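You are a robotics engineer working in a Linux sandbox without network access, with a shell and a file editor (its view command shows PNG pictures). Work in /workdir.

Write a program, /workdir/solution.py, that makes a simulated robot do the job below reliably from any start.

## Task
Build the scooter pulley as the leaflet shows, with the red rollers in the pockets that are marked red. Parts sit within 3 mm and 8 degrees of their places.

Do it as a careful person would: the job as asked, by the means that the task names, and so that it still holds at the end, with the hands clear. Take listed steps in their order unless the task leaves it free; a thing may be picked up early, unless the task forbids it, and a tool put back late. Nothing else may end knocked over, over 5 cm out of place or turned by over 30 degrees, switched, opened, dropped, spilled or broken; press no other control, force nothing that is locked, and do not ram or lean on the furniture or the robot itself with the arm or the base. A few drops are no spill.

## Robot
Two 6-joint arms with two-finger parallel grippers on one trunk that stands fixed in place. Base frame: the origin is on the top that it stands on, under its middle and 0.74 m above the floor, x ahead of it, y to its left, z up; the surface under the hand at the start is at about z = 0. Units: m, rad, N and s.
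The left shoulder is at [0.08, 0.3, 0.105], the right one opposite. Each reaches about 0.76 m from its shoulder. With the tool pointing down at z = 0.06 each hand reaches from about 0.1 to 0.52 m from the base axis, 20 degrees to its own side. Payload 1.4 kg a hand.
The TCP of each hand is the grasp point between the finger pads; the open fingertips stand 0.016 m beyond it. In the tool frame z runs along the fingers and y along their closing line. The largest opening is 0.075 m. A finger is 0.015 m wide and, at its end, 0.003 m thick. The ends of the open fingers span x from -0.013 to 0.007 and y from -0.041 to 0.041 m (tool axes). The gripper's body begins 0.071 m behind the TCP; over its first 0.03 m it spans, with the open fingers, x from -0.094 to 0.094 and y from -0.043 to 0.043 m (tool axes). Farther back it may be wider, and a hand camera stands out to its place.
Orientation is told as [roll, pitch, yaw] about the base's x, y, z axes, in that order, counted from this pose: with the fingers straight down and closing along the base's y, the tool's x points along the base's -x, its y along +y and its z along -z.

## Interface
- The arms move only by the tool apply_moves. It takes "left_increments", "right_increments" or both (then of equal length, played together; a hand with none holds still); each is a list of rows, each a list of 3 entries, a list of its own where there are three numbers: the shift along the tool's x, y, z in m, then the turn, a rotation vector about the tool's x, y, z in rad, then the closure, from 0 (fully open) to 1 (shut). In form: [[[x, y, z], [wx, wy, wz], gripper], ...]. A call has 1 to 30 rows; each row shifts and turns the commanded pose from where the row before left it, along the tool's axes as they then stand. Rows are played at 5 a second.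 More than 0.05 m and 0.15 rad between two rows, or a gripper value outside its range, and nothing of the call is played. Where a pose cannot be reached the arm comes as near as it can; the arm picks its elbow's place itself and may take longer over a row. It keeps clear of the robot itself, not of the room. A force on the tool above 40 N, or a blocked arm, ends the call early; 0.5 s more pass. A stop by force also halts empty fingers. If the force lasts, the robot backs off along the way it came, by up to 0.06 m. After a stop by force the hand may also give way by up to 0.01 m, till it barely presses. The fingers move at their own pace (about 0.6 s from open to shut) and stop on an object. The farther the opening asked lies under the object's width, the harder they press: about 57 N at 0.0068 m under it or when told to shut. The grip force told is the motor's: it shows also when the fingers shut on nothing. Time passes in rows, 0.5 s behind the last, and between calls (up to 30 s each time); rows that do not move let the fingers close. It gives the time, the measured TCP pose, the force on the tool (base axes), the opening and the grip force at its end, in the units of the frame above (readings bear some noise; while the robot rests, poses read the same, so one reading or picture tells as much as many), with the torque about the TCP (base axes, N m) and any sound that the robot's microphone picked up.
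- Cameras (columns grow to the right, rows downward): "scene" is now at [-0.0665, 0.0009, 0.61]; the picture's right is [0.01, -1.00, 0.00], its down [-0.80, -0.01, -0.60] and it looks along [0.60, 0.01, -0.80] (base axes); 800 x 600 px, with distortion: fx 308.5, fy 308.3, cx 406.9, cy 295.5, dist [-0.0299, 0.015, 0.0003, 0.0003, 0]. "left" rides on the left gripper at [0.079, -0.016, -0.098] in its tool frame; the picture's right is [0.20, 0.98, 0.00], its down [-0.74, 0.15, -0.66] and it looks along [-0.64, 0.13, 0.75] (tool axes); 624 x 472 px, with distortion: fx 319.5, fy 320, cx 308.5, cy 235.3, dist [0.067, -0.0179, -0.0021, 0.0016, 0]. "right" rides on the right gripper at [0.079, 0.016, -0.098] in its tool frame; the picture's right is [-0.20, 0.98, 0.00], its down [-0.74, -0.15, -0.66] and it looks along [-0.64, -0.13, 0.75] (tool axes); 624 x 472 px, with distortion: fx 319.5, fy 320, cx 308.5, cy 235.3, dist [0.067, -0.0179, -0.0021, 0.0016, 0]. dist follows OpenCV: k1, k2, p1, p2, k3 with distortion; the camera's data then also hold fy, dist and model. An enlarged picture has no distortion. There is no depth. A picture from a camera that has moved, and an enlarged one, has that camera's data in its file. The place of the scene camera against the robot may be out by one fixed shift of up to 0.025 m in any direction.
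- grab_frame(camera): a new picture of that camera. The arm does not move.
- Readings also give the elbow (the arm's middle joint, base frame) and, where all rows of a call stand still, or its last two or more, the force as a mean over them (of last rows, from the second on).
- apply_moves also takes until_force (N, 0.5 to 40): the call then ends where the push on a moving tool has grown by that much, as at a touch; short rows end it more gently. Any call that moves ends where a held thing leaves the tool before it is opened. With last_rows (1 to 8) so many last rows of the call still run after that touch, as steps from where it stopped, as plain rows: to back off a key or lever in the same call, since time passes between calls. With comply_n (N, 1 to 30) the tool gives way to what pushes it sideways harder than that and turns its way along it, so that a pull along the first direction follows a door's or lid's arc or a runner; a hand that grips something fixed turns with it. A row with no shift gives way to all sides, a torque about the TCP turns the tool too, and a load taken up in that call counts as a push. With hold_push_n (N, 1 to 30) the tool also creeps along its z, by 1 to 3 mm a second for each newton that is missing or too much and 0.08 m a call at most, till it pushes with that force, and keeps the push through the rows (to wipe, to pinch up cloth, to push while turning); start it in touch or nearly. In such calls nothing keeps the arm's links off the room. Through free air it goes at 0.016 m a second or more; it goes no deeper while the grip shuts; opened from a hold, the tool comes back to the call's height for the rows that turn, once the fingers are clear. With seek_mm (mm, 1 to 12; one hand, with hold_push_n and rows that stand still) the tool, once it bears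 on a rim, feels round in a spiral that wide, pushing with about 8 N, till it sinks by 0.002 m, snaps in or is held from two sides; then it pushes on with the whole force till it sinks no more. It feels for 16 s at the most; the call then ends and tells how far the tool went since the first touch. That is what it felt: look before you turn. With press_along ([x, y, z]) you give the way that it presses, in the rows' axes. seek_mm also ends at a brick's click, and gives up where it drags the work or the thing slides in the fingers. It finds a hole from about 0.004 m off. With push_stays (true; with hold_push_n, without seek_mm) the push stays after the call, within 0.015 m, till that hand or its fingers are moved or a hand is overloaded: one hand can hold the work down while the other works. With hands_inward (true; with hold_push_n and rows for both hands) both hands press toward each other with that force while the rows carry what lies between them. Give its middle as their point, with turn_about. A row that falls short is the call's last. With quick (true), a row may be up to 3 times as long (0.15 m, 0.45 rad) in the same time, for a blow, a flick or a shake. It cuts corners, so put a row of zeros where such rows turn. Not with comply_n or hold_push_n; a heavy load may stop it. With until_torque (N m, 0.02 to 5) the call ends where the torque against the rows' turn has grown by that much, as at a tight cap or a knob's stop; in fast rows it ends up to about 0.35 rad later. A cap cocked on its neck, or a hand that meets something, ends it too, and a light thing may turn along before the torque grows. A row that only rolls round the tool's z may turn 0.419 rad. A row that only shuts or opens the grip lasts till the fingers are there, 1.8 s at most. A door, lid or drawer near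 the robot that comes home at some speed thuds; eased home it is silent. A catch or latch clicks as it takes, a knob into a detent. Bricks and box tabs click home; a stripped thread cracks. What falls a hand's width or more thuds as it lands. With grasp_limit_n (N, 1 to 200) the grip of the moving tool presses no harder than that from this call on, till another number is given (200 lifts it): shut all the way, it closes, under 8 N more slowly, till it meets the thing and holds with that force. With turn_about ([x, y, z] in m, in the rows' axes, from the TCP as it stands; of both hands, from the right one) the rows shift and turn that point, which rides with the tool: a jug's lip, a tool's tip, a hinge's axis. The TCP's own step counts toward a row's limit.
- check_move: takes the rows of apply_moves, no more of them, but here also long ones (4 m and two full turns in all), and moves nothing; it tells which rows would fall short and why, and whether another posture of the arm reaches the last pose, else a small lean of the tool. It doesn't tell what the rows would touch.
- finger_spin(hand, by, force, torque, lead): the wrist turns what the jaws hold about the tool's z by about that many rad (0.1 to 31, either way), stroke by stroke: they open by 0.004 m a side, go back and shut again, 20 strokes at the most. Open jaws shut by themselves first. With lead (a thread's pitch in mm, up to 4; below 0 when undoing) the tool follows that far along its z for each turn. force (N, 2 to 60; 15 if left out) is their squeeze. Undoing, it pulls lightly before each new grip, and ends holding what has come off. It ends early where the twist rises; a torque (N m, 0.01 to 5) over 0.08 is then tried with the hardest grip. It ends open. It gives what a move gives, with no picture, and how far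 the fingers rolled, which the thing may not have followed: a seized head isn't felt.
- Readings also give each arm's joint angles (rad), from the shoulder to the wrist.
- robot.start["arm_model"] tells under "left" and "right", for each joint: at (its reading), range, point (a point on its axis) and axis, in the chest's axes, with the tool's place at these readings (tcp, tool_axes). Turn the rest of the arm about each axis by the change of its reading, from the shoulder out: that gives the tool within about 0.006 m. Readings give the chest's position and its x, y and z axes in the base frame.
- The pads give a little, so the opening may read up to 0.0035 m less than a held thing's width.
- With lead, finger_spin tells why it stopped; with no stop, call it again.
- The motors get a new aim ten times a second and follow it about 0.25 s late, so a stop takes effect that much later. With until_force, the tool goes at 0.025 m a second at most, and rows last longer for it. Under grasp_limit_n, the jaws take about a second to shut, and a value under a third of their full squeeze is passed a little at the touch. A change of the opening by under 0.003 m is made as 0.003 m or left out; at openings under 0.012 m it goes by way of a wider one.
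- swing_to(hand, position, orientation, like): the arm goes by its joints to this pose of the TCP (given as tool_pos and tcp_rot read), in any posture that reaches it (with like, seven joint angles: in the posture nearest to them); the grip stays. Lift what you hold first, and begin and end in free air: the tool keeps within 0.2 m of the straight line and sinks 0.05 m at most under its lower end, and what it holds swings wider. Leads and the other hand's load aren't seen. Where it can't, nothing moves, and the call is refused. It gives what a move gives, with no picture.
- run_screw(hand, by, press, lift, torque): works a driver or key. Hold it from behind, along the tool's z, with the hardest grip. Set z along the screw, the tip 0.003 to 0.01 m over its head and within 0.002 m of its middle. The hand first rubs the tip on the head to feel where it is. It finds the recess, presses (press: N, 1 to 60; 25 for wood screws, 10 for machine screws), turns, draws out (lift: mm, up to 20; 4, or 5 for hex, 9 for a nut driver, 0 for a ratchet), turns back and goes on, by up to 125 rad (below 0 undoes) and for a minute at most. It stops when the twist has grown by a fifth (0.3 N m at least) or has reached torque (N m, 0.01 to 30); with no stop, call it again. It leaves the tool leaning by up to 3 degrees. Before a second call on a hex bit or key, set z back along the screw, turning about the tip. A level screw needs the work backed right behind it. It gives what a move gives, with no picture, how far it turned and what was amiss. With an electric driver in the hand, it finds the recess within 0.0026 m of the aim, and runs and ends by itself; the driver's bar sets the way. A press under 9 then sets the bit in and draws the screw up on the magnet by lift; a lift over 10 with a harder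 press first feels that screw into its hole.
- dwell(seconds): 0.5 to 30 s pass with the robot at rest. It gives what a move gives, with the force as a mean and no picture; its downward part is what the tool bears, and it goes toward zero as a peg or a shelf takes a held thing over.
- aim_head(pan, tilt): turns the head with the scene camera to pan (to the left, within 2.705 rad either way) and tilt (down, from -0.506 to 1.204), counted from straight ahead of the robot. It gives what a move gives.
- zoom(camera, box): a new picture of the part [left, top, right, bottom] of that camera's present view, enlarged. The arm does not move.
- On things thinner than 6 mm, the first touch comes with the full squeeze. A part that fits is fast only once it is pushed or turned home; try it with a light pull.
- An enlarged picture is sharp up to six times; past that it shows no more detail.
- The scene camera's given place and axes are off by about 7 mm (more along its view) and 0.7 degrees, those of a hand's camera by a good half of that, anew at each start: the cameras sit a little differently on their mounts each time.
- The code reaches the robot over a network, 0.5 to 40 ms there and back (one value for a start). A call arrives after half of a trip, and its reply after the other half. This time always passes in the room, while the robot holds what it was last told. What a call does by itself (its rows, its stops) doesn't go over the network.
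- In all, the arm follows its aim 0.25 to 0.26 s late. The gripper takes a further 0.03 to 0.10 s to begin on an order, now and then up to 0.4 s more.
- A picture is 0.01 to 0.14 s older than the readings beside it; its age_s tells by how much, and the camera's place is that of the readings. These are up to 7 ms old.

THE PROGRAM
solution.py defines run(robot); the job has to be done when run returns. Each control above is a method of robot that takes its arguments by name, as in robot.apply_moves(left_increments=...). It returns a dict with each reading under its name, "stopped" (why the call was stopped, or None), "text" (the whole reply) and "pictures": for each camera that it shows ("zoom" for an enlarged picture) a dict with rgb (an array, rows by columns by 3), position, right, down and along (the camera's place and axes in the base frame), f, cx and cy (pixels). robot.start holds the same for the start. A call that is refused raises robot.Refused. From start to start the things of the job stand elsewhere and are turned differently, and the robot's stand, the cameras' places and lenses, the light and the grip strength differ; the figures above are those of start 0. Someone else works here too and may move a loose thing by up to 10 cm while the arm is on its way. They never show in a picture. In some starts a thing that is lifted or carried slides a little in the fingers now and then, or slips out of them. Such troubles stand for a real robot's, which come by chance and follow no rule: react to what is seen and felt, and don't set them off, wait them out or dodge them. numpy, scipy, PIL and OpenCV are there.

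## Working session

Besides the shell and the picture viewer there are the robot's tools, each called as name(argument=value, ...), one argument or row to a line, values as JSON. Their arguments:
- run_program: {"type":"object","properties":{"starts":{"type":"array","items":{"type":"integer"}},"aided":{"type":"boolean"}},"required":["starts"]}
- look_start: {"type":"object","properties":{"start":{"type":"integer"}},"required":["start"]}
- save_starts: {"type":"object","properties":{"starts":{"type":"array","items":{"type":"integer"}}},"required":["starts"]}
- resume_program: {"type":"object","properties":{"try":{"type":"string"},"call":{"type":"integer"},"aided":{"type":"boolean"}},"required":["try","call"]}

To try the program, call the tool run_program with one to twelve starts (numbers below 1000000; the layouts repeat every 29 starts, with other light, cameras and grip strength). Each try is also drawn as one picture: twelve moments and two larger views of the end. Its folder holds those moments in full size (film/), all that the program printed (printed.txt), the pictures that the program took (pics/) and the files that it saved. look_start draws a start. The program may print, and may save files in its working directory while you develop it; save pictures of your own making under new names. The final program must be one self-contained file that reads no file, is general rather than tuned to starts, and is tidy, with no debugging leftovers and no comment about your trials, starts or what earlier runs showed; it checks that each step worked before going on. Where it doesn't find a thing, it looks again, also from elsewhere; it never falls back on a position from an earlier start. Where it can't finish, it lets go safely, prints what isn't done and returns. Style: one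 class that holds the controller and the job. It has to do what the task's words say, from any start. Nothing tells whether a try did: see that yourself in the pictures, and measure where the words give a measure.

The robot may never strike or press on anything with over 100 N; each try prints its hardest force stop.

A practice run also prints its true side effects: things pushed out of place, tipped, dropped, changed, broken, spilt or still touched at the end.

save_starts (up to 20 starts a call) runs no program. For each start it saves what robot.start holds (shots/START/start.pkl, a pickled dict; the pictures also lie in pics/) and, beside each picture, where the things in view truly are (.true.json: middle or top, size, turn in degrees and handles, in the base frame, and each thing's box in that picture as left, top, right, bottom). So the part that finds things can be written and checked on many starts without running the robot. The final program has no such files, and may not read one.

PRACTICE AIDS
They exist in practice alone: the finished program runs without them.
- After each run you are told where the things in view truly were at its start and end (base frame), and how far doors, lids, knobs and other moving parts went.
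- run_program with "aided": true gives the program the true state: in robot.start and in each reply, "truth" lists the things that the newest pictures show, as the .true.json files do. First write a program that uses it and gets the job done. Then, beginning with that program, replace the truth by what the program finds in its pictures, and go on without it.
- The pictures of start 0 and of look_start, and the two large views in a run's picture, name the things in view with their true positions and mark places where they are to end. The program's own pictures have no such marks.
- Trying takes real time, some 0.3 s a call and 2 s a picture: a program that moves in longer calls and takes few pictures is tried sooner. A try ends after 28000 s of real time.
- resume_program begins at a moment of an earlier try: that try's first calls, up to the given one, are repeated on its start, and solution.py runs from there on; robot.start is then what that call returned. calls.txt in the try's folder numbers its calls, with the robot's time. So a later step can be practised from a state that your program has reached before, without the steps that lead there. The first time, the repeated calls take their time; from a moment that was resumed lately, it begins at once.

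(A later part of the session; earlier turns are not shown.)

```bash
cd /workdir && cat src/00_header.py src/25_parts.py src/55_grasps.py
```

```text
"""Builds the scooter pulley: boss, red rollers, yellow rollers, ramp plate, guide shoes.

The scene camera maps the board. A hand camera then fits edge models of the parts, of the sheave
and of the fingers to its pictures: that calibrates the arm, guides each grasp and each insertion,
and checks the result.
"""
from types import SimpleNamespace as Record

import cv2
import numpy as np
from scipy.ndimage import gaussian_filter1d
from scipy.optimize import least_squares
from scipy.sparse.csgraph import dijkstra
from scipy.spatial import KDTree
from scipy.spatial.transform import Rotation

PIXEL_MIDDLE = 0.5
EDGE_NOISE = 2.0
BOARD_TOP = 0.015
UP = np.array([0.0, 0.0, 1.0])


# ---------------------------------------------------------------- the things of the job (sizes in mm)

def sheave_shape(marked=()):
    """Pockets lie at multiples of 60 degrees, posts at 30, 150 and 270 degrees."""
    half, top = 7.62, 22.09
    corner = np.array([46.9, half, top])
    wedge = np.array([corner, [half * np.sqrt(3), half, top], rz(np.pi / 3) @ (corner * [1, -1, 1])])
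    sector = joined(path(wedge), strip(wedge, wedge * [1, 1, 0.2]), fan(np.r_[wedge[1:2], arc(47.63, top, 0.16, 0.887, 4)]),
                    path([[28.95, -half, 10.48], [28.95, half, 10.48]]))
    post = moved(pose(rz(np.pi / 6)), block((38, 49.65), (-1.83, 1.83), (top, 43)))
    mark = path([[46.98, -6.87, 24.41], [52, -6.87, 24.41], [52, 6.87, 24.41], [46.98, 6.87, 24.41]], True)
    rim = []
    for k in range(6):
        start, end = 0.166 * (k in marked), np.pi / 3 - 0.166 * ((k + 1) % 6 in marked)
        piece = [path(arc(r, 23.74, start, end, 12)) for r in (47.63, 51.8)] + [mark] * (k in marked)
        rim.append(moved(pose(rz(k * np.pi / 3)), joined(*piece)))
    wall = turned([(51.8, 4), (51.8, 23.74), (47.63, 23.74), (47.63, top)])
    hub = joined(turned([(16.1, 4), (16.1, 26.3), (15.44, 27.16), (12.37, 27.16), (12.37, 4)], 16),
                 circles((15.44, 27.16), (12.37, 27.16)))
    return in_metres(joined(around(sector, 6), around(post, 3), wall, hub, *rim))


def roller_shape(bore):
    profile = [(0, -7), (8.25, -7), (9, -6.25), (9, 6.25), (8.25, 7), (0, 7)]
    core = circles(*[(radius, z) for radius in (bore, 5.65) for z in (-7, 7)])
    return in_metres(joined(turned(profile, 16), core, shape(barrels=[profile])))


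def boss_shape():
    top = [(12, 12.8), (11.05, 14), (8.03, 14), (7.45, 13.4)]
    profile = [(r, -z) for r, z in top[::-1]] + top
    return in_metres(joined(turned(profile + profile[:1], 16), circles(*profile), shape(barrels=[profile[3:5]])))


def plate_shape():
    radius, half, root = 45.73, 5.57, 33.4
    start = np.arcsin(half / radius)
    low = np.r_[[[radius * np.cos(start), -half, 0], [root, -half, 0], [root, half, 0]],
                arc(radius, 0, start, 2 * np.pi / 3 - start, 24)]
    high = low + [0, 0, 3]
    coarse = np.r_[0:3, 3:28:4]
    following = [rz(2 * np.pi / 3) @ high[1]]
    third = joined(path(low), path(high), strip(low[coarse], high[coarse]),
                   fan(np.r_[[[0, 0, 3]], high[1:3], following]), fan(np.r_[high[coarse[2:]], following]))
    hub = [(12.92, 3), (12.92, 14.2), (12.03, 14.9), (7.26, 14.9), (7.26, 0)]
    return in_metres(joined(around(third, 3), turned(hub, 16), circles(hub[0], hub[2], hub[3]), shape(barrels=[hub[:2]])))


def shoe_shape():
    """The opening faces +x, and the narrower foot is at the bottom."""
    pieces = []
    for half, bottom, top in ((7.94, -2.5, 7.45), (5, -7.45, -2.5)):
        side = np.array([[-6.45, half, bottom], [6.45, half, bottom], [6.45, 2.5, bottom], [-3, 2.5, bottom]])
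        low = np.r_[side, side[::-1] * [1, -1, 1]]
        high = low + [0, 0, top - bottom]
        pieces += [path(low, True), shape(lines=np.stack([low, high], 1))] + [path(high, True)] * (top > 0)
        pieces += [block(x, y, (bottom, top), lined=False) for x, y in
                   (((-6.45, -3), (-half, half)), ((-3, 6.45), (2.5, half)), ((-3, 6.45), (-half, -2.5)))]
    return in_metres(joined(*pieces))


def fingers_shape(gap):
    """Both fingers in the tool's frame, at a gap given in metres."""
    corners = np.array([[2, -0.2, 16], [-11.2, 0.05, 15.5], [-46.7, 1.55, -26], [2.2, 1.77, -33],
                        [2, 2.84, 16], [2.1, 7.57, -11.2], [2.2, 16.4, -33]]) + [0, 500 * gap, 0]
    pieces = []
    for side in (1, -1):
        tip, heel, back, root, outer_tip, knee, outer_root = corners * [1, side, 1]
        pieces += [path([root, tip, heel, back]), path([tip, outer_tip, knee, outer_root]), fan([root, tip, heel, back]),
                   fan([root, tip, outer_tip, knee, outer_root]), fan([back, heel, outer_tip, knee, outer_root])]
    return in_metres(joined(*pieces, block((-95, 8), (-62, 62), (-110, -40), lined=False)))


BOARD_HALF = np.array([0.36, 0.14])
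FIXTURE = np.array([0, -0.02, 0])  # where on the board the sheave is held
BOARD = path(BOARD_HALF[[0, 1, 1]] * [[-1, -1, 0], [1, -1, 0], [1, 1, 0], [-1, 1, 0]], True)
LEAFLET = in_metres(path([[-210, -96, 0], [210, -96, 0], [210, 52, 265], [-210, 52, 265]], True))


def spins(count, flips=1):
    return np.array([pose(rz(2 * np.pi * k / count) @ rx(np.pi * j)) for j in range(flips) for k in range(count)])


def rest(R, height, turns):
    """A way to lie on a level: the part's axes, the height of its origin and the yaws that look different."""
    return Record(R=R, height=height / 1000, yaws=np.radians(turns))


ROLLER_RESTS = [rest(rx(np.pi / 2), 9, range(0, 180, 15)), rest(np.eye(3), 7, [0])]
SHOE_RESTS = [rest(R, height, range(0, 360, 15)) for R, height in (
    (np.eye(3), 7.5), (ry(np.pi / 2), 6.5), (ry(-np.pi / 2), 6.5), (rx(np.pi / 2), 8), (rx(-np.pi / 2), 8), (rx(np.pi), 7.5))]

# alike: the turns that leave the part as it is; size: the radius of a ball round it;
# enough: the quality at which a fit is believed; spans: the lines along which fingers can hold it, with its width there.
X, Y, Z = np.eye(3)
BOSS = Record(name="boss", count=1, shape=boss_shape(), colour=None, alike=spins(24, 2), size=0.018, enough=0.5,
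              rests=[rest(np.eye(3), 14, [0]), rest(rx(np.pi / 2), 12, range(0, 180, 12))], spans=[(X, 24), (Z, 28)])
RED = Record(name="red roller", count=3, shape=roller_shape(2.1), colour="red", alike=spins(36, 2), size=0.011, enough=0.3,
             rests=ROLLER_RESTS, spans=[(X, 18), (Z, 14)])
YELLOW = Record(**{**vars(RED), "name": "yellow roller", "shape": roller_shape(4.3), "colour": "yellow"})
PLATE = Record(name="ramp plate", count=1, shape=plate_shape(), colour=None, alike=spins(3), size=0.046, enough=0.45,
               rests=[rest(np.eye(3), height, range(0, 120, 6)) for height in (7, 0)],
               spans=[(line, 26) for line in arc(1, 0, 0, np.pi / 4, 3)] + [(Z, 3)])
SHOE = Record(name="guide shoe", count=3, shape=shoe_shape(), colour="blue", alike=spins(1), size=0.012, enough=0.3,
              rests=SHOE_RESTS, spans=[(X, 13), (Y, 16), (Z, 15)])
KINDS = (BOSS, RED, YELLOW, PLATE, SHOE)


# ---------------------------------------------------------------- grasps and seats

FINGERTIP = np.array([-0.0046, 0, 0.0158])
PITCHES = np.radians(np.arange(-49, 50, 7))
HOVER = 0.03
CRUISE = 0.11
SKIM = 0.008
ASTRAY = 0.2
PLATE_HEIGHT = 0.0285
RAIL_HEIGHT = 0.0036
BOARD_PULL = 0.04
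RELAY_COST = 4.0
NEW_ARM_COST = 1.5

# The manners of grasping. spare: how much wider than the part the fingers open to take it; press: how far they go on
# after landing; parting: how much they open to let it go; low: whether the hand lies low instead of pointing down.
FIT = Record(spare=0.012, press=0, parting=0.006, low=False)
RELAY = Record(spare=0.01, press=0, parting=0.006, low=False)
FREE = Record(spare=0.007, press=0.002, parting=0.006, low=False)
STRETCH = Record(spare=0.007, press=0.005, parting=0.008, low=True)
SCOOP = Record(spare=0.047, press=0.004, parting=0.047, low=True)


def grasp(yaw, pitch, height):
    """The tool's pose over a part's origin, with the middle of the fingertips at that height."""
    R = upright(yaw) @ ry(pitch)
    return pose(R, height * UP - R @ FINGERTIP)


def grasps_of(kind):
    """The tool's poses in a part's frame (but for the turns that leave the part as it is), and the width held."""
    if kind is BOSS:
        return np.array([grasp(0, pitch, 0.004) for pitch in PITCHES]), 0.024
    if kind is PLATE:
        return np.array([grasp(yaw, pitch, 0.007 + 0.004 * abs(pitch))
                         for yaw in np.radians(range(0, 120, 12)) for pitch in PITCHES]), 0.026
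    if kind is SHOE:
        return np.array([grasp(yaw, pitch, 0.0005 + 0.003 * abs(pitch)) for yaw in (0, np.pi) for pitch in PITCHES]), 0.016
    return np.array([pose(rx(np.pi / 2)) @ shifted(grasp(0, 0, -0.0005), [0.001, 0, 0])]), 0.014


def underside(part):
    return apply(part.T, part.kind.shape.faces)[..., 2].min()


def carrying_grasps(part):
    """Tool poses (room's axes) that take a part any way it lies, though not fit for its seat: pairs of poses and width."""
    kind, turns = part.kind, (part.T @ part.kind.alike)[:, :3, :3]
    middle = apply(part.T, 0.011 * UP * (kind is PLATE))
    ground = underside(part) + 0.003 * (kind is PLATE) + RAIL_HEIGHT * (kind.rests is ROLLER_RESTS)
    families = []
    for line, width in kind.spans:
        lines = np.r_[turns @ line, -turns @ line]
        lines = lines[np.abs(lines[:, 2]) < 0.2]
        poses = []
        for yaw in np.unique(np.round(np.arctan2(-lines[:, 0], lines[:, 1]) / 0.03)) * 0.03:
            for pitch in np.radians(np.arange(-70, 71, 7)):
                T = shifted(grasp(yaw, pitch, 0), middle) @ pose(None, 0.003 * UP)
                corner = apply(T, FINGERTIP)[2] - 0.0066 * abs(np.sin(pitch))
                poses.append(shifted(T, max(ground + 0.002 - corner, 0) * UP))
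        families += [(np.array(poses), width / 1000)] * bool(poses)
    return families


def shallower(T):
    """The way up along the faces of the fingers, for tool poses T."""
    return unit(UP - T[..., 2, 1, None] * T[..., :3, 1])


def stretching_grasps(part, bearing):
    """Tool poses (room's axes) that reach far out along a bearing: triples of poses, width and cost.

    The hand lies low, and is rolled to keep its camera off the ground; the fingertips' corners do the holding.
    With too little roll they would catch a roller's rails, and with too much they would squeeze it out.
    """
    pitch, lean, roll = np.radians(np.mgrid[-70:-39:1.5, -16:17:4, -57:58:3].reshape(3, -1))
    poses = pose(rz(bearing), part.T[:3, 3]) @ axis_turns(1, pitch) @ axis_turns(0, lean) @ axis_turns(2, roll)
    poses = poses @ pose(upright(0)) @ pose(None, [0.002, 0, -0.0145])
    poses = poses[(np.abs(poses[:, 2, 1]) > 0.18) & (np.abs(poses[:, 2, 1]) < 0.68)]
    for line, width in part.kind.spans:
        skew = 1 - np.square((part.T @ part.kind.alike)[:, :3, :3] @ line @ poses[:, :3, 1].T).max(0)
        T, skew = poses[skew < 0.08], skew[skew < 0.08]
        slope = T[:, 2, 1]
        corner = T[:, 2] @ [0.002, 0, 0.016, 1] - np.abs(slope) * (width / 2000 + STRETCH.spare / 2 + 0.003)
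        T[:, :3, 3] += shallower(T) * ((underside(part) + 0.002 - corner).clip(0) / np.sqrt(1 - slope ** 2))[:, None]
        if len(T):
            yield T, width / 1000, 20 * (slope ** 2 + skew)


def scooping_grasps(plate):
    """Tool poses (room's axes) with one finger slid under the rim of a raised plate, between its notches.

    They come in pairs of poses and lead: the tool's steeper pose short of the rim, in its own frame.
    """
    for side in (1, -1):
        toe = pose(None, FINGERTIP + [0, side * (SCOOP.spare / 2 + 0.0045), 0])
        ground = levelled(plate.T, plate.T[2, 3] - 0.006)
        poses = [ground @ pose(rz(np.radians(sector + turn))) @ pose(ry(-pitch) @ upright(side * np.pi / 2), [-0.04, 0, 0])
                 for sector in (0, 120, 240) for turn in range(-36, 37, 6) for pitch in np.radians(range(60, 72, 2))]
        yield np.array(poses) @ inv(toe), toe @ pose(rx(-0.3 * side), [0, 0.009 * side, -0.022]) @ inv(toe)


def pinching_grasps(part):
    """Tool poses (room's axes) that take as much of a part as stands out of a tight place: pairs of poses and width."""
    corners = apply(part.T, part.kind.shape.faces)
    for yaw in np.radians(range(0, 360, 10)):
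        poses = [shifted(grasp(yaw, pitch, height), part.T[:3, 3]) for height in (-0.003, 0, 0.003, 0.005) for pitch in PITCHES]
        yield np.array(poses), np.ptp(corners @ upright(yaw)[:, 1])


def board_grasps(board):
    """Tool poses (room's axes) at the near front block of the sheave's fixture, and the way to pull it.

    The hand lies low and in line with the pull, as its wrist is too soft to pull crosswise.
    """
    block = max((board @ pose(rz(turn), FIXTURE) for turn in (np.pi / 4, 3 * np.pi / 4)), key=lambda T: T[0, 0])
    poses = [shifted(grasp(0, -pitch, 0.009), [-0.06, 0, 0]) for pitch in np.radians([45, 47])]
    return block @ np.array(poses), -block[:3, 0]


def settling(kind, R):
    """How parts come to lie that are let go turned by R, and a cost for their tipping over and for lying amiss."""
    ups = np.concatenate([way.R[2] @ kind.alike[:, :3, :3] for way in kind.rests])
    nearest = np.argmax(R[:, 2] @ ups.T, 1)
    up = np.einsum("nij,nj->ni", R, ups[nearest])
    tip = np.arccos(np.clip(up[:, 2], -1, 1))
    amiss = np.array([1 - way.R[2] @ kind.rests[0].R[2] for way in kind.rests])[nearest // len(kind.alike)]
    return Rotation.from_rotvec(unit(np.cross(up, UP)) * tip[:, None]).as_matrix() @ R, 6 * amiss + 1000 * kind.size * tip ** 2


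def standing(kind, R, spots):
    """The poses of parts that are turned by R and touch the ground at spots."""
    corners = np.unique(kind.shape.faces.reshape(-1, 3), axis=0)
    return np.array([pose(turn, spot - (corners @ turn[2]).min() * UP) for turn, spot in zip(R, spots)])


def righting_costs(kind, grasps):
    """The least cost of settling with which a part can be set down from these grasps (part's frame)."""
    back = np.swapaxes(grasps[:, :3, :3], 1, 2)
    return np.min([settling(kind, upright(0) @ ry(pitch) @ back)[1] + pitch ** 2 for pitch in PITCHES[1:-2]], 0)


def slant(arm, T):
    """How far from straight down the hand's camera looks at the fingertips, for tool poses T."""
    return np.arccos(T[..., 2, :3] @ unit(arm.eye[:3, 3] - FINGERTIP))


def cheapest(arm, part, T, cost, width, manner, lead=np.eye(4)):
    """The plan to take a part at the cheapest of the tool poses T; an arm that is yet to be calibrated costs more."""
    best = np.unravel_index(np.argmin(cost), cost.shape)
    return Record(cost=cost[best] + NEW_ARM_COST * (not arm.calibrated), arm=arm, part=part, grasp=inv(part.T) @ T[best],
                  width=width, manner=manner, lead=lead)


def squared_up(kind, R):
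    """A part's axes R in the tool's frame, once the fingers have turned its nearest span onto their closing line."""
    lines = np.concatenate([R @ kind.alike[:, :3, :3] @ line for line, _ in kind.spans])
    line = lines[np.argmax(np.abs(lines[:, 1]))]
    return rot(np.cross(line, Y) * np.sign(line[1])) @ R


def seat(kind, turn, radii, heights, slack, play, R=None):
    """A part's place in the sheave's frame, at a turn in degrees; all lengths in mm.

    radii: where the part's origin goes in and where it ends.
    heights: where it is lined up, where the seat has caught it, where it is let go and where it ends.
    slack: the shifts outward, sideways and up and the three turns (degrees) that pass in lining it up.
    play: how far the part may be taken to lie off its end, sideways and in height, when it is looked at.
    """
    axes = pose(rz(np.radians(turn))) @ pose(None, [radii[0] / 1000, 0, 0])
    entry, caught, release, home = np.array(heights) / 1000
    return Record(kind=kind, axes=axes, T=axes @ pose(R), entry=entry, caught=caught, release=release,
                  home=axes @ pose(R, [(radii[1] - radii[0]) / 1000, 0, home]), play=np.array(play) / 1000,
                  slack=np.r_[np.array(slack[:3]) / 1000, np.radians(slack[3:])])


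def seats_of(marked):
    seats = [seat(BOSS, 0, (0, 0), (43.2, 34, 28, 14), (0.7, 0.7, 9, 2, 2, 90), (0.1, 4))]
    seats += [seat(RED if k in marked else YELLOW, 60 * k, (27.5, 25.4), (33.1, 28.6, 25.2, 19), (2, 0.7, 9, 3, 90, 3),
                   (2, 1), rx(np.pi / 2)) for k in range(6)]
    seats += [seat(PLATE, 30, (0, 0), (29.5, 29.5, 29.5, 28.5), (0.35, 0.35, 1.8, 1.5, 1.5, 0.35), (2, 0.6))]
    return seats + [seat(SHOE, turn, (37.5, 40.5), (53, 37, 33.8, 34), (1.8, 0.7, 9, 2.5, 3, 2.5), (1, 4))
                    for turn in (30, 150, 270)]


def off_seat(place, target, T):
    """Where a part at T (sheave's frame) is, and how it is turned from its target, in the seat's axes."""
    into = inv(place.axes)
    return np.r_[(into @ T)[:3, 3], into[:3, :3] @ rotvec(T[:3, :3] @ target[:3, :3].T)]


def seated(place, T):
    """Whether a part at T (sheave's frame) sits in its seat."""
    turn = turn_between(T @ place.kind.alike, place.home).min()
    return np.linalg.norm((T - place.home)[:3, 3].clip([-1, -1, 0])) < 0.0028 and turn < np.radians(9)


def notch_offset(plate, place):
    """How far outward, sideways and upward the plate's notch lies from where it belongs at a shoe's seat."""
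    notches = apply(inv(levelled(place.home, PLATE_HEIGHT)) @ plate, arc(0.0405, 0, count=3))
    return notches[np.argmin(np.linalg.norm(notches, axis=1))]


def notch_fits(plate, place):
    outward, sideways, _ = notch_offset(plate, place)
    return outward < 0.0009 and abs(sideways) < 0.0012


def load_balls(kind, held):
    """The balls of a held part in the tool's frame."""
    if kind is PLATE:
        return carried(held, np.c_[np.r_[arc(0.041, 0, count=16), arc(0.02, 0, count=6)], np.full(24, 0.006)])
    return carried(held, [[0, 0, 0, kind.size]])
```

```bash
cd /workdir && cat src/60_class.py | head -330
```

```text
# ---------------------------------------------------------------- the controller and the job

class PulleyBuilder:
    def __init__(self, robot):
        self.robot = robot
        self.setbacks = (RuntimeError, robot.Refused)
        self.state = robot.start
        self.scene = view_of(robot.start["pictures"]["scene"])
        self.arms = [self.new_arm(name) for name in SIDE]
        self.random = np.random.default_rng(0)
        self.sheave = self.board = self.leaflet = self.outset = self.working = self.lost_at = None
        self.sheave_shape = sheave_shape()
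        self.board_slack = BOARD_PULL
        self.open_seats = []
        self.built = []
        self.lying = []

    def new_arm(self, name):
        view, tool = view_of(self.state["pictures"][name]), told_pose(self.state, name)
        return Record(name=name, view=view, eye=inv(tool) @ view.told, command=tool, closure=0.0, held=None,
                      errors=np.zeros(len(ERROR_SPREADS)), calibrated=False, adrift=False,
                      bias=np.zeros(6), lag=np.array([0.0045, 0.013, 0.007, 0.0055, 0.007, 0.005]))

    # ------------------------------------------------------------ moving

    def angles(self, arm):
        return told_angles(self.state, arm.name)

    def tool(self, arm):
        return tool_at(arm, self.angles(arm))

    def gap(self, arm):
        return self.state[arm.name + "_finger_gap"]

    def other(self, arm):
        return self.arms[arm is self.arms[0]]

    def play(self, arm, aims):
        """Commands rows of joint angles."""
        aims = np.clip(aims, LOWEST + 0.006, HIGHEST - 0.006)
        for first in range(0, len(aims), 30):
            rows = []
            for T in forward(arm.name, aims[first:first + 30]):
                step, arm.command = between(arm.command, T), T
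                rows.append([step[:3].tolist(), step[3:].tolist(), arm.closure])
            self.state = self.robot.apply_moves(**{arm.name + "_increments": rows})
            if self.state["stopped"] or "out of reach" in self.state["text"]:
                arm.command, arm.bias, arm.adrift = forward(arm.name, self.angles(arm)), np.zeros(6), True
                raise RuntimeError(f"a move ended early: {self.state['stopped'] or 'out of reach'}")

    def settle(self, arm):
        """Rows add up small errors; a swing on the spot ties the robot's command to the one kept here."""
        angles = np.clip(self.angles(arm), LOWEST + 0.01, HIGHEST - 0.01)
        T = forward(arm.name, angles)
        turn = Rotation.from_matrix(T[:3, :3] @ TOOL[:3, :3].T).as_euler("xyz")
        try:
            self.state = self.robot.swing_to(hand=arm.name, position=T[:3, 3].tolist(), orientation=turn.tolist(),
                                             like=as_told(angles, arm.name))
        except self.robot.Refused:
            if not arm.adrift:
                return
        arm.command, arm.bias, arm.adrift = T, np.zeros(6), False

    def aim(self, arm):
        return inverse(arm.name, arm.command)[0]

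    def move(self, arm, legs, learn=0.0):
        """Moves through legs of (angles, stride, via). Each joint is aimed past its goal by what friction holds back.

        learn is the share of the miss at the end that is made up for in the moves to come.
        """
        at, aims = self.angles(arm), []
        for goal, stride, via in legs:
            way = goal - (at if via is None else curve(at, via, goal, np.array([[0.8]]))[0])
            heading = np.sign(way) * (np.abs(way) > arm.lag / 3)
            aims += aims[-1:]
            aims += list(paced(arm.name, aims[-1] if aims else self.aim(arm), goal + arm.bias + arm.lag * heading, stride, via))
            at = goal
        self.play(arm, aims)
        arm.bias = np.clip(arm.bias + learn * np.clip(at - self.angles(arm), -0.03, 0.03), -0.06, 0.06)

    def relax(self, arm):
        """Takes the strain off the arm, so that the hand stays put when the fingers open."""
        self.move(arm, [(self.angles(arm), 0.01, None)])

    def set_gap(self, arm, gap):
        arm.closure = float(np.clip(1 - gap / 0.075, 0, 1))

    def grip(self, arm, gap):
        self.set_gap(arm, gap)
        self.play(arm, [self.aim(arm)] * 2)

    def pillars(self, without):
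        things = [part_pillars(part.kind, part.T) for part in self.lying if part is not without]
        things += [part_pillars(part.kind, self.sheave @ part.T) - [0, 0, 0, 0.005 * (part.kind.rests is ROLLER_RESTS)]
                   for part in self.built]
        return np.concatenate(things + [carried(self.sheave, SHEAVE_PILLARS), carried(self.board, BOARD_PILLARS)])

    def bumps(self):
        return np.r_[self.pillars(None), carried(self.board, HOLDERS)]

    def clearance(self, arm, angles, gap, without=None, load=None):
        """How far the arm stays from everything but the part named; load: balls that the hand carries.

        A hand that carries passes low over things, so its body is given more room.
        The other arm doesn't count while it is the one at work: it is parked before this one moves.
        """
        links, hand = arm_balls(arm, angles, gap)
        if load is not None:
            hand[..., 2 * len(FINGER_BALLS):, 3] += 0.012
            hand = np.concatenate([hand, carried(tool_at(arm, angles), load)], -2)
        whole, other = np.concatenate([links, hand], -2), self.other(arm)
        foot = pose(None, arm.errors[18:])
        stands = carried(foot, [[0, 0, 0.05, 0.055], [0.06, 0.3, 0.13, 0.055], [0.06, -0.3, 0.13, 0.055]])
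        ground = BOARD_TOP * (self.board is None or on_board(self.board, hand[..., :3], hand[..., 3:] + 0.002))
        apart = [(hand[..., 2] - hand[..., 3] - ground).min(-1),
                 off_pillars(hand, stands),
                 off_pillars(whole, carried(foot, [[-0.01, 0, 0.7, 0.05]])),
                 off_balls(hand, links[..., :8, :])]
        if other is not self.working:
            apart += [off_balls(whole, np.concatenate(arm_balls(other, self.angles(other), self.gap(other)))) - 0.02]
        if self.leaflet is not None:
            apart += [off_pillars(hand, self.pillars(without)), off_leaflet(whole, self.leaflet)]
        return np.min(apart, 0)

    def at_cruise(self, arm, angles):
        """The angles as far up toward the cruising height as the arm goes freely."""
        climb = CRUISE - tool_at(arm, angles)[2, 3]
        options = np.array([lifted(arm.name, angles, share * max(climb, 0), tilt)
                            for share in (1, 0.6, 0.3, 0) for tilt in (2, 0, 4)])
        free = np.minimum(self.clearance(arm, options, self.gap(arm)), 0.01)
        return options[np.argmax(free - (inverse(arm.name, forward(arm.name, options))[1] < 0.015))]

    def way_between(self, arm, start, end):
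        """Angles to pass through, so that the arm keeps clear and the hand stays near the straight line."""
        gap = max(self.gap(arm), 0.075 * (1 - arm.closure))
        load = arm.held and load_balls(arm.held.kind, arm.held.T)
        shares = np.linspace(0, 1, 21)[:, None]
        ends = forward(arm.name, np.array([start, end]))[:, :3, 3]
        straight = ends[0] + shares * (ends[1] - ends[0])
        via, spread = (start + end) / 2, 0.05 + 0.2 * min(np.abs(end - start).max(), 1.5)
        for attempt in range(12):
            vias = via + spread * 0.8 ** attempt * np.r_[np.zeros((1, 6)), self.random.normal(size=(30, 6))]
            angles = curve(start, vias, end, shares)
            T = forward(arm.name, angles)
            free = self.clearance(arm, angles, gap, load=load)
            outside = np.maximum(LOWEST + 0.02 - angles, angles - HIGHEST + 0.02).max(-1)
            outside = np.maximum(outside, 0.02 - inverse(arm.name, T)[1]).clip(0)
            stray = np.linalg.norm(T[..., :3, 3] - straight, axis=-1).max(-1)
            cost = (3000 * (0.025 - free).clip(0) ** 2 + 30 * outside).sum(-1) + 4 * stray
            cost += 0.3 * np.linalg.norm(vias - (start + end) / 2, axis=-1)
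            best = np.argmin(cost)
            via = vias[best]
            clear = free[best].min() > min(0.012, free[best, [0, -1]].min() - 0.002) and not outside[best, 1:-1].any()
            if clear and (attempt > 2 or stray[best] < 0.02):
                return via
        if free[best].min() < min(0.002, free[best, 0] - 0.001):
            raise RuntimeError("there is no clear way for the arm")
        return via

    def rise(self, arm):
        self.move(arm, [(self.at_cruise(arm, self.angles(arm)), 0.02, None)])
        self.settle(arm)

    def travel(self, arm, goal):
        """Up, across and down to the goal's angles."""
        if arm.adrift:
            self.rise(arm)
        start, end = self.at_cruise(arm, self.angles(arm)), self.at_cruise(arm, goal)
        via = self.way_between(arm, start, end)
        self.move(arm, [(start, 0.02, None), (end, 0.03 if arm.held else 0.045, via)])
        self.settle(arm)
        if np.abs(goal - end).max() > 1e-4:
            self.move(arm, [(goal, 0.012, None)])

    def skim(self, arm, route, goal):
        """Angles that take the held part along a route as low as the arm clears everything; None where it can't."""
        load, balls = arm.held.T[:3, 3], load_balls(arm.held.kind, arm.held.T)
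        lengths = np.linalg.norm(np.diff(route, axis=0), axis=1)
        count = int(lengths.sum() / 0.008) + 10
        route, run = resampled(route, lengths, count), np.linspace(0, lengths.sum(), count)
        postures = self.angles(arm) + np.r_[[[0]], eased(count - 1)] * (goal - self.angles(arm))
        heights = np.arange(0.02, 0.15, 0.004)
        angles, room = bearing_load(arm, postures, load, np.stack([np.insert(route, 2, height, 1) for height in heights]))
        free = np.array([self.clearance(arm, level, self.gap(arm), load=balls) for level in angles]) > SKIM
        free &= off_pillars(carried(tool_at(arm, angles), balls), carried(self.board, HOLDERS)) > SKIM / 3
        lowest = heights[np.argmax(free, 0)]
        apart = (np.abs(run - run[:, None]) - 0.008).clip(0)
        angles, room = bearing_load(arm, postures, load, np.c_[route, (lowest - 1.5 * apart).max(1)])
        if room.min() > 0.005 and self.clearance(arm, angles, self.gap(arm), load=balls).min() > SKIM / 2:
            return angles
        return None

    def carry(self, arm, goal):
        """Brings the held part to the goal's angles slowly and low, so that little happens if it slips out."""
        if arm.adrift or np.abs(arm.bias).max() > 0.02:
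            self.settle(arm)
        ends = np.array([(tool_at(arm, angles) @ arm.held.T)[:2, 3] for angles in (self.angles(arm), goal)])
        for route in open_route(self.board, self.bumps(), *ends, arm.held.kind.size), ends:
            way = self.skim(arm, route, goal)
            if way is not None:
                self.follow(arm, np.r_[[self.angles(arm)], way, [goal]])
                self.settle(arm)
                return
        self.travel(arm, goal)

    def follow(self, arm, way):
        """Moves along a line of angles at a slow and even pace."""
        T = forward(arm.name, way)
        rows = np.maximum(np.linalg.norm(np.diff(T[:, :3, 3], axis=0), axis=1) / 0.009, turn_between(T[1:], T[:-1]) / 0.09)
        way = resampled(way, rows, int(rows.sum()) + 3)
        self.play(arm, (way + arm.bias + arm.lag * np.tanh(np.gradient(way, axis=0) / 0.002))[1:])

    def land(self, arm, goal, near=0.0012, hop=0.013):
        """Comes down on the goal's angles from a little above, till the readings agree."""
        for _ in range(4):
            self.move(arm, [(run_up(arm.name, goal, hop), 0.01, None), (goal, 0.006, None)], learn=0.4)
            miss = (self.tool(arm) - tool_at(arm, goal))[:3, 3]
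            if np.linalg.norm(miss * [1, 1, 0.4]) < near:
                break

    def park(self, arm):
        """Folds the arm where it neither hides the board from the scene camera nor is near it."""
        now = self.angles(arm)
        options = np.array([[turn, shoulder, elbow, -shoulder - elbow - 0.35, 0, 0] for turn in np.arange(-2, 2.1, 0.2)
                            for shoulder, elbow in ((-0.6, 0.6), (-0.3, 0.5), (-0.05, 0.45))])
        cost = 0.02 * np.abs(options - now).sum(1) + 100 * (0.04 - self.clearance(arm, options, self.gap(arm))).clip(0)
        if self.board is not None:
            balls = np.concatenate(arm_balls(arm, options, self.gap(arm)), -2)
            spots = board_spots(self.board, 0.03)
            cost += 10 * in_shade(self.scene.camera[:3, 3], spots, balls).mean(1)
            cost -= 2 * np.linalg.norm(balls[..., None, :2] - spots[:, :2], axis=-1).min(-1).mean(-1) - options[:, 1]
        goal = options[np.argmin(cost)]
        if np.abs(goal - now).max() > 0.1:
            self.travel(arm, goal)
        if arm is self.working:
            self.working = None

    def park_both(self):
        for arm in sorted(self.arms, key=lambda arm: arm is not self.working):
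            self.park(arm)

    # ------------------------------------------------------------ looking

    def zoom(self, camera, wide, points):
        """An enlarged picture that holds the points (camera's axes)."""
        pixels = np.clip(project(wide, points), 0, wide.size)
        low, high = pixels.min(0), pixels.max(0)
        half = wide.size / 2 * np.clip(((high - low) / wide.size).max(), 1 / 6, 0.9)
        middle = np.clip((low + high) / 2, half, wide.size - half)
        box = [int(edge) for edge in np.r_[middle - half, middle + half]]
        return view_of(self.robot.zoom(camera=camera, box=box)["pictures"]["zoom"])

    def scene_look(self, points):
        view = self.zoom("scene", self.scene, apply(inv(self.scene.camera), points))
        view.camera = self.scene.camera
        return view

    def overview(self):
        """The scene camera's whole picture, with the balls of the arms that stand in it."""
        view = view_of(self.robot.grab_frame(camera="scene")["pictures"]["scene"])
        view.camera, view.arms = self.scene.camera, self.both_arms()
        return view

    def both_arms(self):
        return np.concatenate([balls for arm in self.arms for balls in arm_balls(arm, self.angles(arm), self.gap(arm))])

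    def hand_look(self, arm, points):
        camera = self.tool(arm) @ arm.eye
        view = self.zoom(arm.name, arm.view, apply(inv(camera), points))
        view.camera, view.screens = camera, apply(inv(arm.eye), fingers_shape(self.gap(arm)).faces)
        return view

    def find_sheave(self):
        """Finds the sheave, its marks, the board and the leaflet with the scene camera."""
        for place in grey_discs(self.scene, BOARD_TOP + 0.02, 5):
            view = self.scene_look(ball_round(place, 0.07))
            guesses = [pose(rz(yaw), place - 0.02 * UP) for yaw in np.radians(range(0, 120, 5))]
            fits = best_fit(view, self.sheave_shape, guesses, 0.02, keep=4, height=0.03, shift=0.03, tilt=0.02)
            fit = max(fits, key=lambda f: f.share)
            marked = marked_pockets(view, fit.seen)
            if fit.share < 0.45 or len(marked) != RED.count:
                continue
            drop = (BOARD_TOP - fit.T[2, 3]) * UP
            self.scene.camera = shifted(self.scene.camera, drop)
            self.sheave = pose(rz(yaw_of(fit.T)), fit.T[:3, 3] + drop)
            self.sheave_shape, self.open_seats = sheave_shape(marked), seats_of(marked)
            self.board = levelled(find_board(self.scene, self.sheave).T, BOARD_TOP)
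            self.leaflet = levelled(find_leaflet(self.scene, self.board).T, 0)
            return True
        return False

    def find_work(self):
        """Looks for the sheave as things stand, then with the arms folded, then with the head turned."""
        pan, tilt = self.state["head pan, tilt"]
        turns = [0, 0.4, -0.4]
        while not self.find_sheave():
            if not turns:
                raise RuntimeError("no sheave with three red marks is to be seen")
            self.park_both()
            self.state = self.robot.aim_head(pan=pan + turns.pop(0), tilt=tilt)
            self.scene = view_of(self.robot.grab_frame(camera="scene")["pictures"]["scene"])

    def map_sheave(self, spot):
        """Finds the sheave near a spot with the scene camera, so that it agrees with the rest of the map."""
        guesses = [pose(rz(yaw_of(self.sheave) + yaw), np.r_[spot[:2], BOARD_TOP]) for yaw in (0, -0.05, 0.05)]
        fits = best_fit(self.scene_look(ball_round(spot + 0.02 * UP, 0.09)), self.pulley(), guesses, 0.028)
        best = max(fits, key=lambda fit: fit.share)
        self.sheave = levelled(best.T if best.share > 0.4 else guesses[0], BOARD_TOP)

    def follow_board(self, pull):
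        """Finds the sheave, the board and the parts again, after they went along with any share of a pull."""
        self.park_both()
        self.map_sheave(apply(self.board, FIXTURE) + pull / 2)
        self.outset = self.overview()
        before, self.board = self.board, levelled(find_board(self.outset, self.sheave).T, BOARD_TOP)
        for part in self.lying:
            part.T = self.board @ inv(before) @ part.T
        self.survey()

    def missing(self, kind):
        return sum(s.kind is kind for s in self.open_seats) - sum(part.kind is kind for part in self.lying)

    def known(self, view, kind, pixel):
        """Whether a line of sight leads to something that is on the map already."""
        things = [(self.sheave @ part.T, part.kind) for part in self.built if part.kind is kind]
        things += [(part.T, part.kind) for part in self.lying]
        balls = [np.r_[T[:3, 3], 0.7 * max(other.size, kind.size)] for T, other in things]
        if kind is RED:
            balls += [np.r_[mark, 0.006] for mark in apply(self.sheave, arc(0.05, 0.023, count=6))]
```

```bash
cd /workdir && cat src/60_class.py | tail -n +331
```

```text
        if kind.colour is None:
            balls.append(np.r_[apply(self.sheave, 0.02 * UP), 0.052])
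        balls = carried(inv(view.camera), np.reshape(balls, (-1, 4)))
        return (np.linalg.norm(np.cross(balls[:, :3], unit(rays(view, pixel))), axis=1) < balls[:, 3]).any()

    def levels_under(self, view, kind, pixel):
        """The heights of what may bear a part that is seen at this pixel: the pulley, the board or the table."""
        def place(level):
            return onto_level(view, view.camera, pixel, level + 0.008)[0]

        tops = [0.031] if self.plate() else [0.043, 0.028] if kind is PLATE else [0.0225, 0.017, 0.01]
        levels = [BOARD_TOP + top for top in tops if self.on_sheave(place(BOARD_TOP + top))]
        if not (levels and self.on_sheave(place(BOARD_TOP))):
            levels.insert(0, BOARD_TOP * on_board(self.board, place(BOARD_TOP)))
        return levels

    def identify(self, view, kind, pixel, askew=True):
        """The best fit of a part at this pixel, whatever bears it; lying any way, or else only as it should."""
        fits = []
        for level in self.levels_under(view, kind, pixel):
            fit = spot(view, kind, pixel, kind.rests if askew else kind.rests[:1], level)
            fits.append(tumbled(view, kind, fit, pixel, level) if askew else fit)
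            if self.on_sheave(fits[-1].T[:3, 3]) and not (kind.colour or view.changes):
                fits[-1].quality -= FLATTERY
        return favourite(fits, 1)

    def on_sheave(self, point):
        return np.linalg.norm(point[:2] - self.sheave[:2, 3]) < 0.05

    def plate(self):
        return next((part for part in self.built if part.kind is PLATE), None)

    def solids(self, parts):
        """The faces of parts, in the sheave's frame."""
        return [shape(apply(part.T, part.kind.shape.faces)) for part in parts]

    def pulley(self):
        return joined(self.sheave_shape, *self.solids(self.built))

    def screened(self, view):
        """The view, told of the pulley and of the leaflet that stand in its way."""
        faces = np.r_[apply(self.sheave, self.pulley().faces), apply(self.leaflet, fan(LEAFLET.lines[:, 0]).faces)]
        return behind(view, apply(inv(view.camera), faces))

    def gather(self, views, kind, margin=0.0):
        """Adds the parts of a kind that pictures show to the map; a boss only if it stands, as any block looks like one that lies."""
        found = []
        for view in map(self.screened, views if self.missing(kind) else []):
            pixels = [pixel for pixel in candidates(view, kind, self.board, margin) if not self.known(view, kind, pixel)]
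            found += [(self.identify(view, kind, pixel, kind is not BOSS), view) for pixel in pixels[:kind.count + 4]]
        for fit, view in sorted(found, key=lambda pair: -pair[0].quality):
            new = not self.known(view, kind, project(view, fit.seen[:3, 3]))
            drawn = off_leaflet(np.r_[fit.T[:3, 3], -0.003][None], self.leaflet) < 0
            if new and not drawn and fit.quality > kind.enough and self.missing(kind) > 0:
                self.lying.append(Record(kind=kind, T=fit.T, quality=fit.quality))

    def survey(self):
        """Maps the parts on the board with the scene camera; those on the pulley or behind an arm stay on the map."""
        self.park_both()
        self.lying = [part for part in self.lying if self.on_sheave(part.T[:3, 3])
                      or in_shade(self.scene.camera[:3, 3], part.T[None, :3, 3], self.both_arms())[0]]
        views = [self.scene_look(apply(self.board, [[x + dx, y, 0.01] for dx in (-0.13, 0.13) for y in (-0.15, 0.15)]))
                 for x in (-0.24, 0, 0.24)]
        for kind in (PLATE, RED, YELLOW, SHOE, BOSS):
            self.gather(views, kind)

    def search(self, kind):
        """Looks for parts that aren't on the map: on the board and round it, then with the hands' cameras.

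        While one of the kind is at hand, the hands look only at the pulley, where a stray part would be in the way.
        """
        if self.working:
            self.survey()
        if self.missing(kind) and not kind.colour:
            self.trace(kind)
        for cell in board_spots(self.board, 0.3, ASTRAY) if kind.colour else []:
            if self.missing(kind) and inside(self.scene, project(self.scene, apply(inv(self.scene.camera), cell))):
                self.gather([self.scene_look(cell + arc(0.2, 0, count=8))], kind, ASTRAY)
        cells, arms = board_spots(self.board, 0.12, ASTRAY / 2), self.both_arms()
        unseen = np.mean([in_shade(self.scene.camera[:3, 3], cells + shift, arms) for shift in arc(0.05, 0, count=6)], 0)
        far = np.linalg.norm(cells - (self.sheave[:3, 3] if self.lost_at is None else self.lost_at), axis=1)
        for k, cell in enumerate([apply(self.sheave, 0.02 * UP), *cells[np.argsort(far - 0.3 * unseen)]]):
            if not self.missing(kind) or k and self.at_hand(kind):
                return
            arm = self.visit(cell)
            if arm and not k and not kind.colour:
                self.confirm(arm, self.seats_for(kind)[0], unsure=True)
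            if arm:
                self.gather([self.hand_look(arm, cell + arc(0.13, 0, count=8))], kind, ASTRAY)
        if not self.at_hand(kind):
            raise RuntimeError(f"no {kind.name} is to be seen")

    def trace(self, kind):
        """Looks for a grey part, which no colour gives away, wherever the scene has changed since the job began."""
        now, fits = self.overview(), []
        now.mask = changed_pixels(self.outset, now)
        places = patches(now, kind.size, 50)
        shaded = in_shade(now.camera[:3, 3], places, np.r_[now.arms, self.outset.arms])
        for place in places[on_board(self.board, places, ASTRAY) & ~shaded][:4]:
            view = self.screened(self.scene_look(ball_round(place, kind.size + 0.03)))
            view.changes = now
            fits.append(self.identify(view, kind, project(view, apply(inv(view.camera), place))))
        if fits and favourite(fits, 1).quality > 0.9 * kind.enough:
            self.lying.append(Record(kind=kind, T=favourite(fits, 1).T, quality=favourite(fits, 1).quality))

    def stations(self, arm, middle, roll, tilt=0.1, lean=0.0, back=0.2):
        """Angles, the least tilted first, from which the hand's camera sees a point and the arm keeps clear."""
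        options = []
        for more in np.arange(0, 0.8, 0.1):
            R = rz(bearing_of(arm.name, middle)) @ ry(-tilt - more) @ rx(lean) @ upright(roll)
            T = pose(R, middle - R @ (arm.eye[:3, 3] + back * unit(np.array([-0.42, 0.1 * SIDE[arm.name], 0.9]))))
            options.append(shifted(T, max(0, back - 0.09 - T[2, 3]) * UP))
        angles, room = angles_for(arm, np.array(options))
        return angles[(room > 0.05) & (self.clearance(arm, angles, 0.075) > 0.015)]

    def visit(self, middle):
        """Brings a hand's camera to where it looks down on a point; gives the arm, if one gets there."""
        for arm in sorted(self.arms, key=lambda arm: (arm is not self.working, not arm.calibrated)):
            options = np.concatenate([self.stations(arm, middle, roll)[:1] for roll in np.linspace(-1.8, 1.8, 9)])
            if len(options):
                self.engage(arm)
                steepness = unit((tool_at(arm, options) @ arm.eye)[:, :3, 3] - middle)[:, 2]
                cost = np.abs(options - self.angles(arm)).sum(1) + 20 * (0.8 - steepness).clip(0)
                self.set_gap(arm, 0.075)
                self.travel(arm, options[np.argmin(cost)])
                return arm
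        return None

    def calibrate(self, arm):
        """Learns where the camera sits by the fingers and how the joints are off, from sights of the sheave."""
        self.set_gap(arm, 0.075)
        if self.other(arm).calibrated:
            arm.errors[18:] = self.other(arm).errors[18:]
            self.map_sheave(apply(self.board, FIXTURE))
        middle, sights, fingers_found = apply(self.sheave, 0.02 * UP), [], False
        for stance in ((0, 0.1, 0, 0.215), (1.1, 0, 0.2, 0.19), (1.7, 0.35, -0.1, 0.19),
                       (-0.3, 0.4, 0, 0.19), (-1.1, 0, -0.2, 0.19), (-1.7, 0.35, 0.1, 0.19)):
            for angles in self.stations(arm, middle, *stance)[:1]:
                self.travel(arm, angles)
                view = self.hand_look(arm, np.r_[ball_round(middle, 0.065 if sights else 0.09), self.fingertips(arm)])
                fingers_found = fingers_found or self.find_fingers(arm, view)
                fit = best_slide(view, self.pulley(), self.sheave, 0.02 if sights else 0.06)
                if fit.share > 0.45:
                    sights.append((self.angles(arm), fit.seen))
                    arm.errors = calibrated(arm, sights, levelled(self.sheave, BOARD_TOP))
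        if len(sights) < 3 or not fingers_found:
            raise RuntimeError("the hand's camera does not find the sheave and the fingers")
        arm.calibrated = True

    def fingertips(self, arm):
        half = self.gap(arm) / 2 + 0.012
        return apply(self.tool(arm), [[-0.01, y, z] for y in (-half, half) for z in (-0.015, 0.02)])

    def find_fingers(self, arm, view):
        """Learns from a picture of the open fingers where the camera sits; whether they showed well enough."""
        fingers, told = fingers_shape(self.gap(arm)), inv(arm.eye)
        slides = [slide_search(view, fingers, pose(told[:3, :3], farther * told[:3, 3]), 0.028, grid=0.0008)
                  for farther in np.linspace(0.85, 1.15, 13)]
        fits = [fit_pose(view, fingers, seen, loose(0.005, 0.005), spreads=(0.002, 0.0012, 0.0007, 0.0004, 0.00025))
                for seen, _ in sorted(slides, key=lambda found: -found[1])[:3]]
        fit = max(fits, key=lambda fit: fit.share)
        if fit.share < 0.55:
            return False
        arm.eye = inv(fit.T)
        view.camera, view.screens = self.tool(arm) @ arm.eye, apply(fit.T, fingers.faces)
        return True

    # ------------------------------------------------------------ planning

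    def pose_costs(self, arm, T, gap, heights, without=None):
        """How awkward tool poses are, together with the way up from them; infinite where they can't be used."""
        flat = T.reshape(-1, 4, 4)
        cost = np.full(len(flat), np.inf)
        angles, room = angles_for(arm, flat)
        open_to = np.nonzero((room > 0.025) & (flat[:, 2, 2] < -0.33))[0]
        if len(open_to):
            above = np.array([lifted(arm.name, angles[open_to], height, tilt) for height, tilt in heights])
            room = np.minimum(room[open_to], inverse(arm.name, forward(arm.name, above))[1].min(0))
            free = self.clearance(arm, above, gap, without).min(0)
            cost[open_to] = np.where((room > 0.025) & (free > -0.001), 1.5 * (slant(arm, flat[open_to]) - 0.45) ** 2
                                     + 2 * (1 - room / 0.12).clip(0) + 3 * (1 - free / 0.004).clip(0), np.inf)
        return cost.reshape(T.shape[:-2])

    def pick_costs(self, arm, part, T, gap):
        """How awkward it is to take a part at tool poses T; more so where something hides it from the camera."""
        eyes, middle = (T @ arm.eye)[..., None, :3, 3] + HOVER * UP, part.T[:3, 3]
        line = np.insert(middle + np.linspace(0.15, 0.9, 12)[:, None] * (eyes - middle), 3, 0, -1)
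        blind = off_pillars(line, self.pillars(part)) < 0
        return self.pose_costs(arm, T, gap, ((0, 0), (0.012, 2), (HOVER, 2)), part) + self.detour(arm, T) + 10 * blind

    def place_poses(self, kind, seats, grasps, height):
        """Tool poses by grasp, seat and turn of the part."""
        targets = np.array([shifted(self.sheave @ s.T, height(s) * UP) for s in seats])
        return targets[:, None] @ kind.alike @ grasps[:, None, None]

    def place_costs(self, arm, kind, seats, grasps, width):
        T = self.place_poses(kind, seats, grasps, lambda s: s.release + 0.002)
        rise = max(seats[0].entry - seats[0].release, 0.015 * (kind is PLATE))
        cost = self.pose_costs(arm, T, width + 0.005, ((0, 0), (rise + 0.004, 0), (rise + 0.02, 2)))
        return cost + (kind is SHOE) * 250 * (slant(arm, T) - 0.9).clip(0) ** 2

    def detour(self, arm, T):
        """A cost for how far tool poses are turned from the present one."""
        return turn_between(T, self.tool(arm)) * 0.1 + turn_between(T, self.tool(arm)).clip(0, 0.4)

    def direct_plans(self, arm, parts):
        """For each part, the least awkward way to take it straight to a seat; what no relay could spare isn't counted."""
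        kind = parts[0].kind
        grasps, width = grasps_of(kind)
        placing = {one.name: self.place_costs(one, kind, self.seats_for(kind), grasps, width).min((1, 2)) for one in self.arms}
        least = min(100, *[placing[one.name].min() + NEW_ARM_COST * (not one.calibrated) for one in self.arms])
        for part in parts:
            T = part.T @ kind.alike @ grasps[:, None]
            cost = self.pick_costs(arm, part, T, width + FIT.spare) + placing[arm.name][:, None] - least
            yield cheapest(arm, part, T, cost, width, FIT)

    def relay_plans(self, arm, parts):
        """Ways to pick a part up, so as to set it down where and how it can be taken to a seat."""
        for part in parts:
            for T, width in carrying_grasps(part):
                cost = self.pick_costs(arm, part, T, width + RELAY.spare) + righting_costs(part.kind, inv(part.T) @ T)
                yield cheapest(arm, part, T, cost + RELAY_COST, width, RELAY)

    def far_plans(self, arm, parts):
        """Ways to bring in a part that lies beyond the reach of level fingers; the plate only from its holder.

        Where the part seems to float, the stretched arm sags by that much, and has that much less room.
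        """
        for part in parts:
            ground = BOARD_TOP * on_board(self.board, part.T[:3, 3]) + PLATE.rests[0].height * (part.kind is PLATE)
            sunk = pose(None, np.clip(ground - underside(part), -0.008, 0.004) * UP)
            if part.kind is not PLATE:
                for T, width, cost in stretching_grasps(part, bearing_of(arm.name, part.T[:3, 3])):
                    cost += self.pick_costs(arm, part, sunk @ T, width + STRETCH.spare)
                    yield cheapest(arm, part, T, cost, width, STRETCH)
            elif beside_pillars(part.T[None, :3, 3], carried(self.board, HOLDERS[:1]))[0] < 0:
                for T, lead in scooping_grasps(part):
                    cost = sum(self.pick_costs(arm, part, sunk @ there, 0.003 + SCOOP.spare) for there in (T, T @ lead))
                    yield cheapest(arm, part, T, cost, 0.003, SCOOP, lead)

    def freeing_plans(self, arm, parts):
        """Ways to get a small part out of a tight place: as deep, and across as narrow a side, as can be."""
        for part in parts:
            for T, width in pinching_grasps(part) if part.kind is not PLATE else []:
                above = T[:, 2] @ np.r_[FINGERTIP, 1] - part.T[2, 3]
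                cost = self.pick_costs(arm, part, T, width + FREE.spare) + 1000 * above + 400 * width
                yield cheapest(arm, part, T, cost, width, FREE)

    def plans(self, arms, parts):
        """Ways to pick up these parts; the clumsier ones are worked out only where the others won't do."""
        plans = []
        for ways in (self.direct_plans, self.relay_plans, self.far_plans, self.freeing_plans):
            plans += [plan for arm in arms for plan in ways(arm, parts)]
            if min(plan.cost for plan in plans) < (RELAY_COST if ways == self.direct_plans else np.inf):
                break
        return plans

    def plan(self, arms, parts):
        """The best way to pick up one of these parts."""
        best = min(self.plans(arms, parts), key=lambda plan: plan.cost)
        if best.cost == np.inf:
            raise RuntimeError(f"the {parts[0].kind.name} is out of reach")
        return best

    def release_pose(self, arm):
        """Where and how to let the held part go on the board, so that it is best picked up again."""
        held, kind, manner, count = arm.held, arm.held.kind, arm.held.plan.manner, 4000
        spots = board_spots(self.board, 0.015)
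        spots = spots[(beside_pillars(spots, self.bumps()) > kind.size + 0.02) & on_board(self.board, spots, -kind.size - 0.02)]
        yaws, pitches = self.random.uniform([0, -0.8], [2 * np.pi, 0.7], (count, 2)).T
        taken_at, rolls = held.source @ held.plan.grasp, self.random.uniform(-0.2, 0.2, count)
        hands = axis_turns(0, rolls) @ axis_turns(1, pitches / 4) @ taken_at if manner.low else TOOL @ axis_turns(1, pitches)
        R = (axis_turns(2, yaws) @ hands @ held.T)[:, :3, :3]
        spots, (lies, cost) = self.random.choice(spots, count), settling(kind, R)
        poses = standing(kind, R, spots)
        tools = poses @ inv(held.T)
        cost += 3 * np.linalg.norm(spots - self.sheave[:3, 3], axis=1) + 2 * ~on_board(self.board, spots, -0.05)
        usable = np.argsort(cost + 100 * (angles_for(arm, tools)[1] < 0.05))[:400]
        leaving = tools[usable] @ np.array([[np.eye(4)], [held.plan.lead]])
        cost = cost[usable] + self.pose_costs(arm, leaving, held.width + manner.parting, ((0.001, 0), (HOVER, 2))).max(0)
        parts = [Record(kind=kind, T=standing(kind, lies[[k]], spots[[k]])[0], release=poses[k], cost=paid)
                 for paid, k in sorted(zip(cost, usable))[:30] if paid < np.inf]
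        if not parts:
            return pose((taken_at @ held.T)[:3, :3], held.source[:3, 3])
        return min(self.plans(self.arms, parts), key=lambda plan: min(plan.cost, 50) + 0.5 * plan.part.cost).part.release

    def seats_for(self, kind):
        return [place for place in self.open_seats if place.kind is kind]
```

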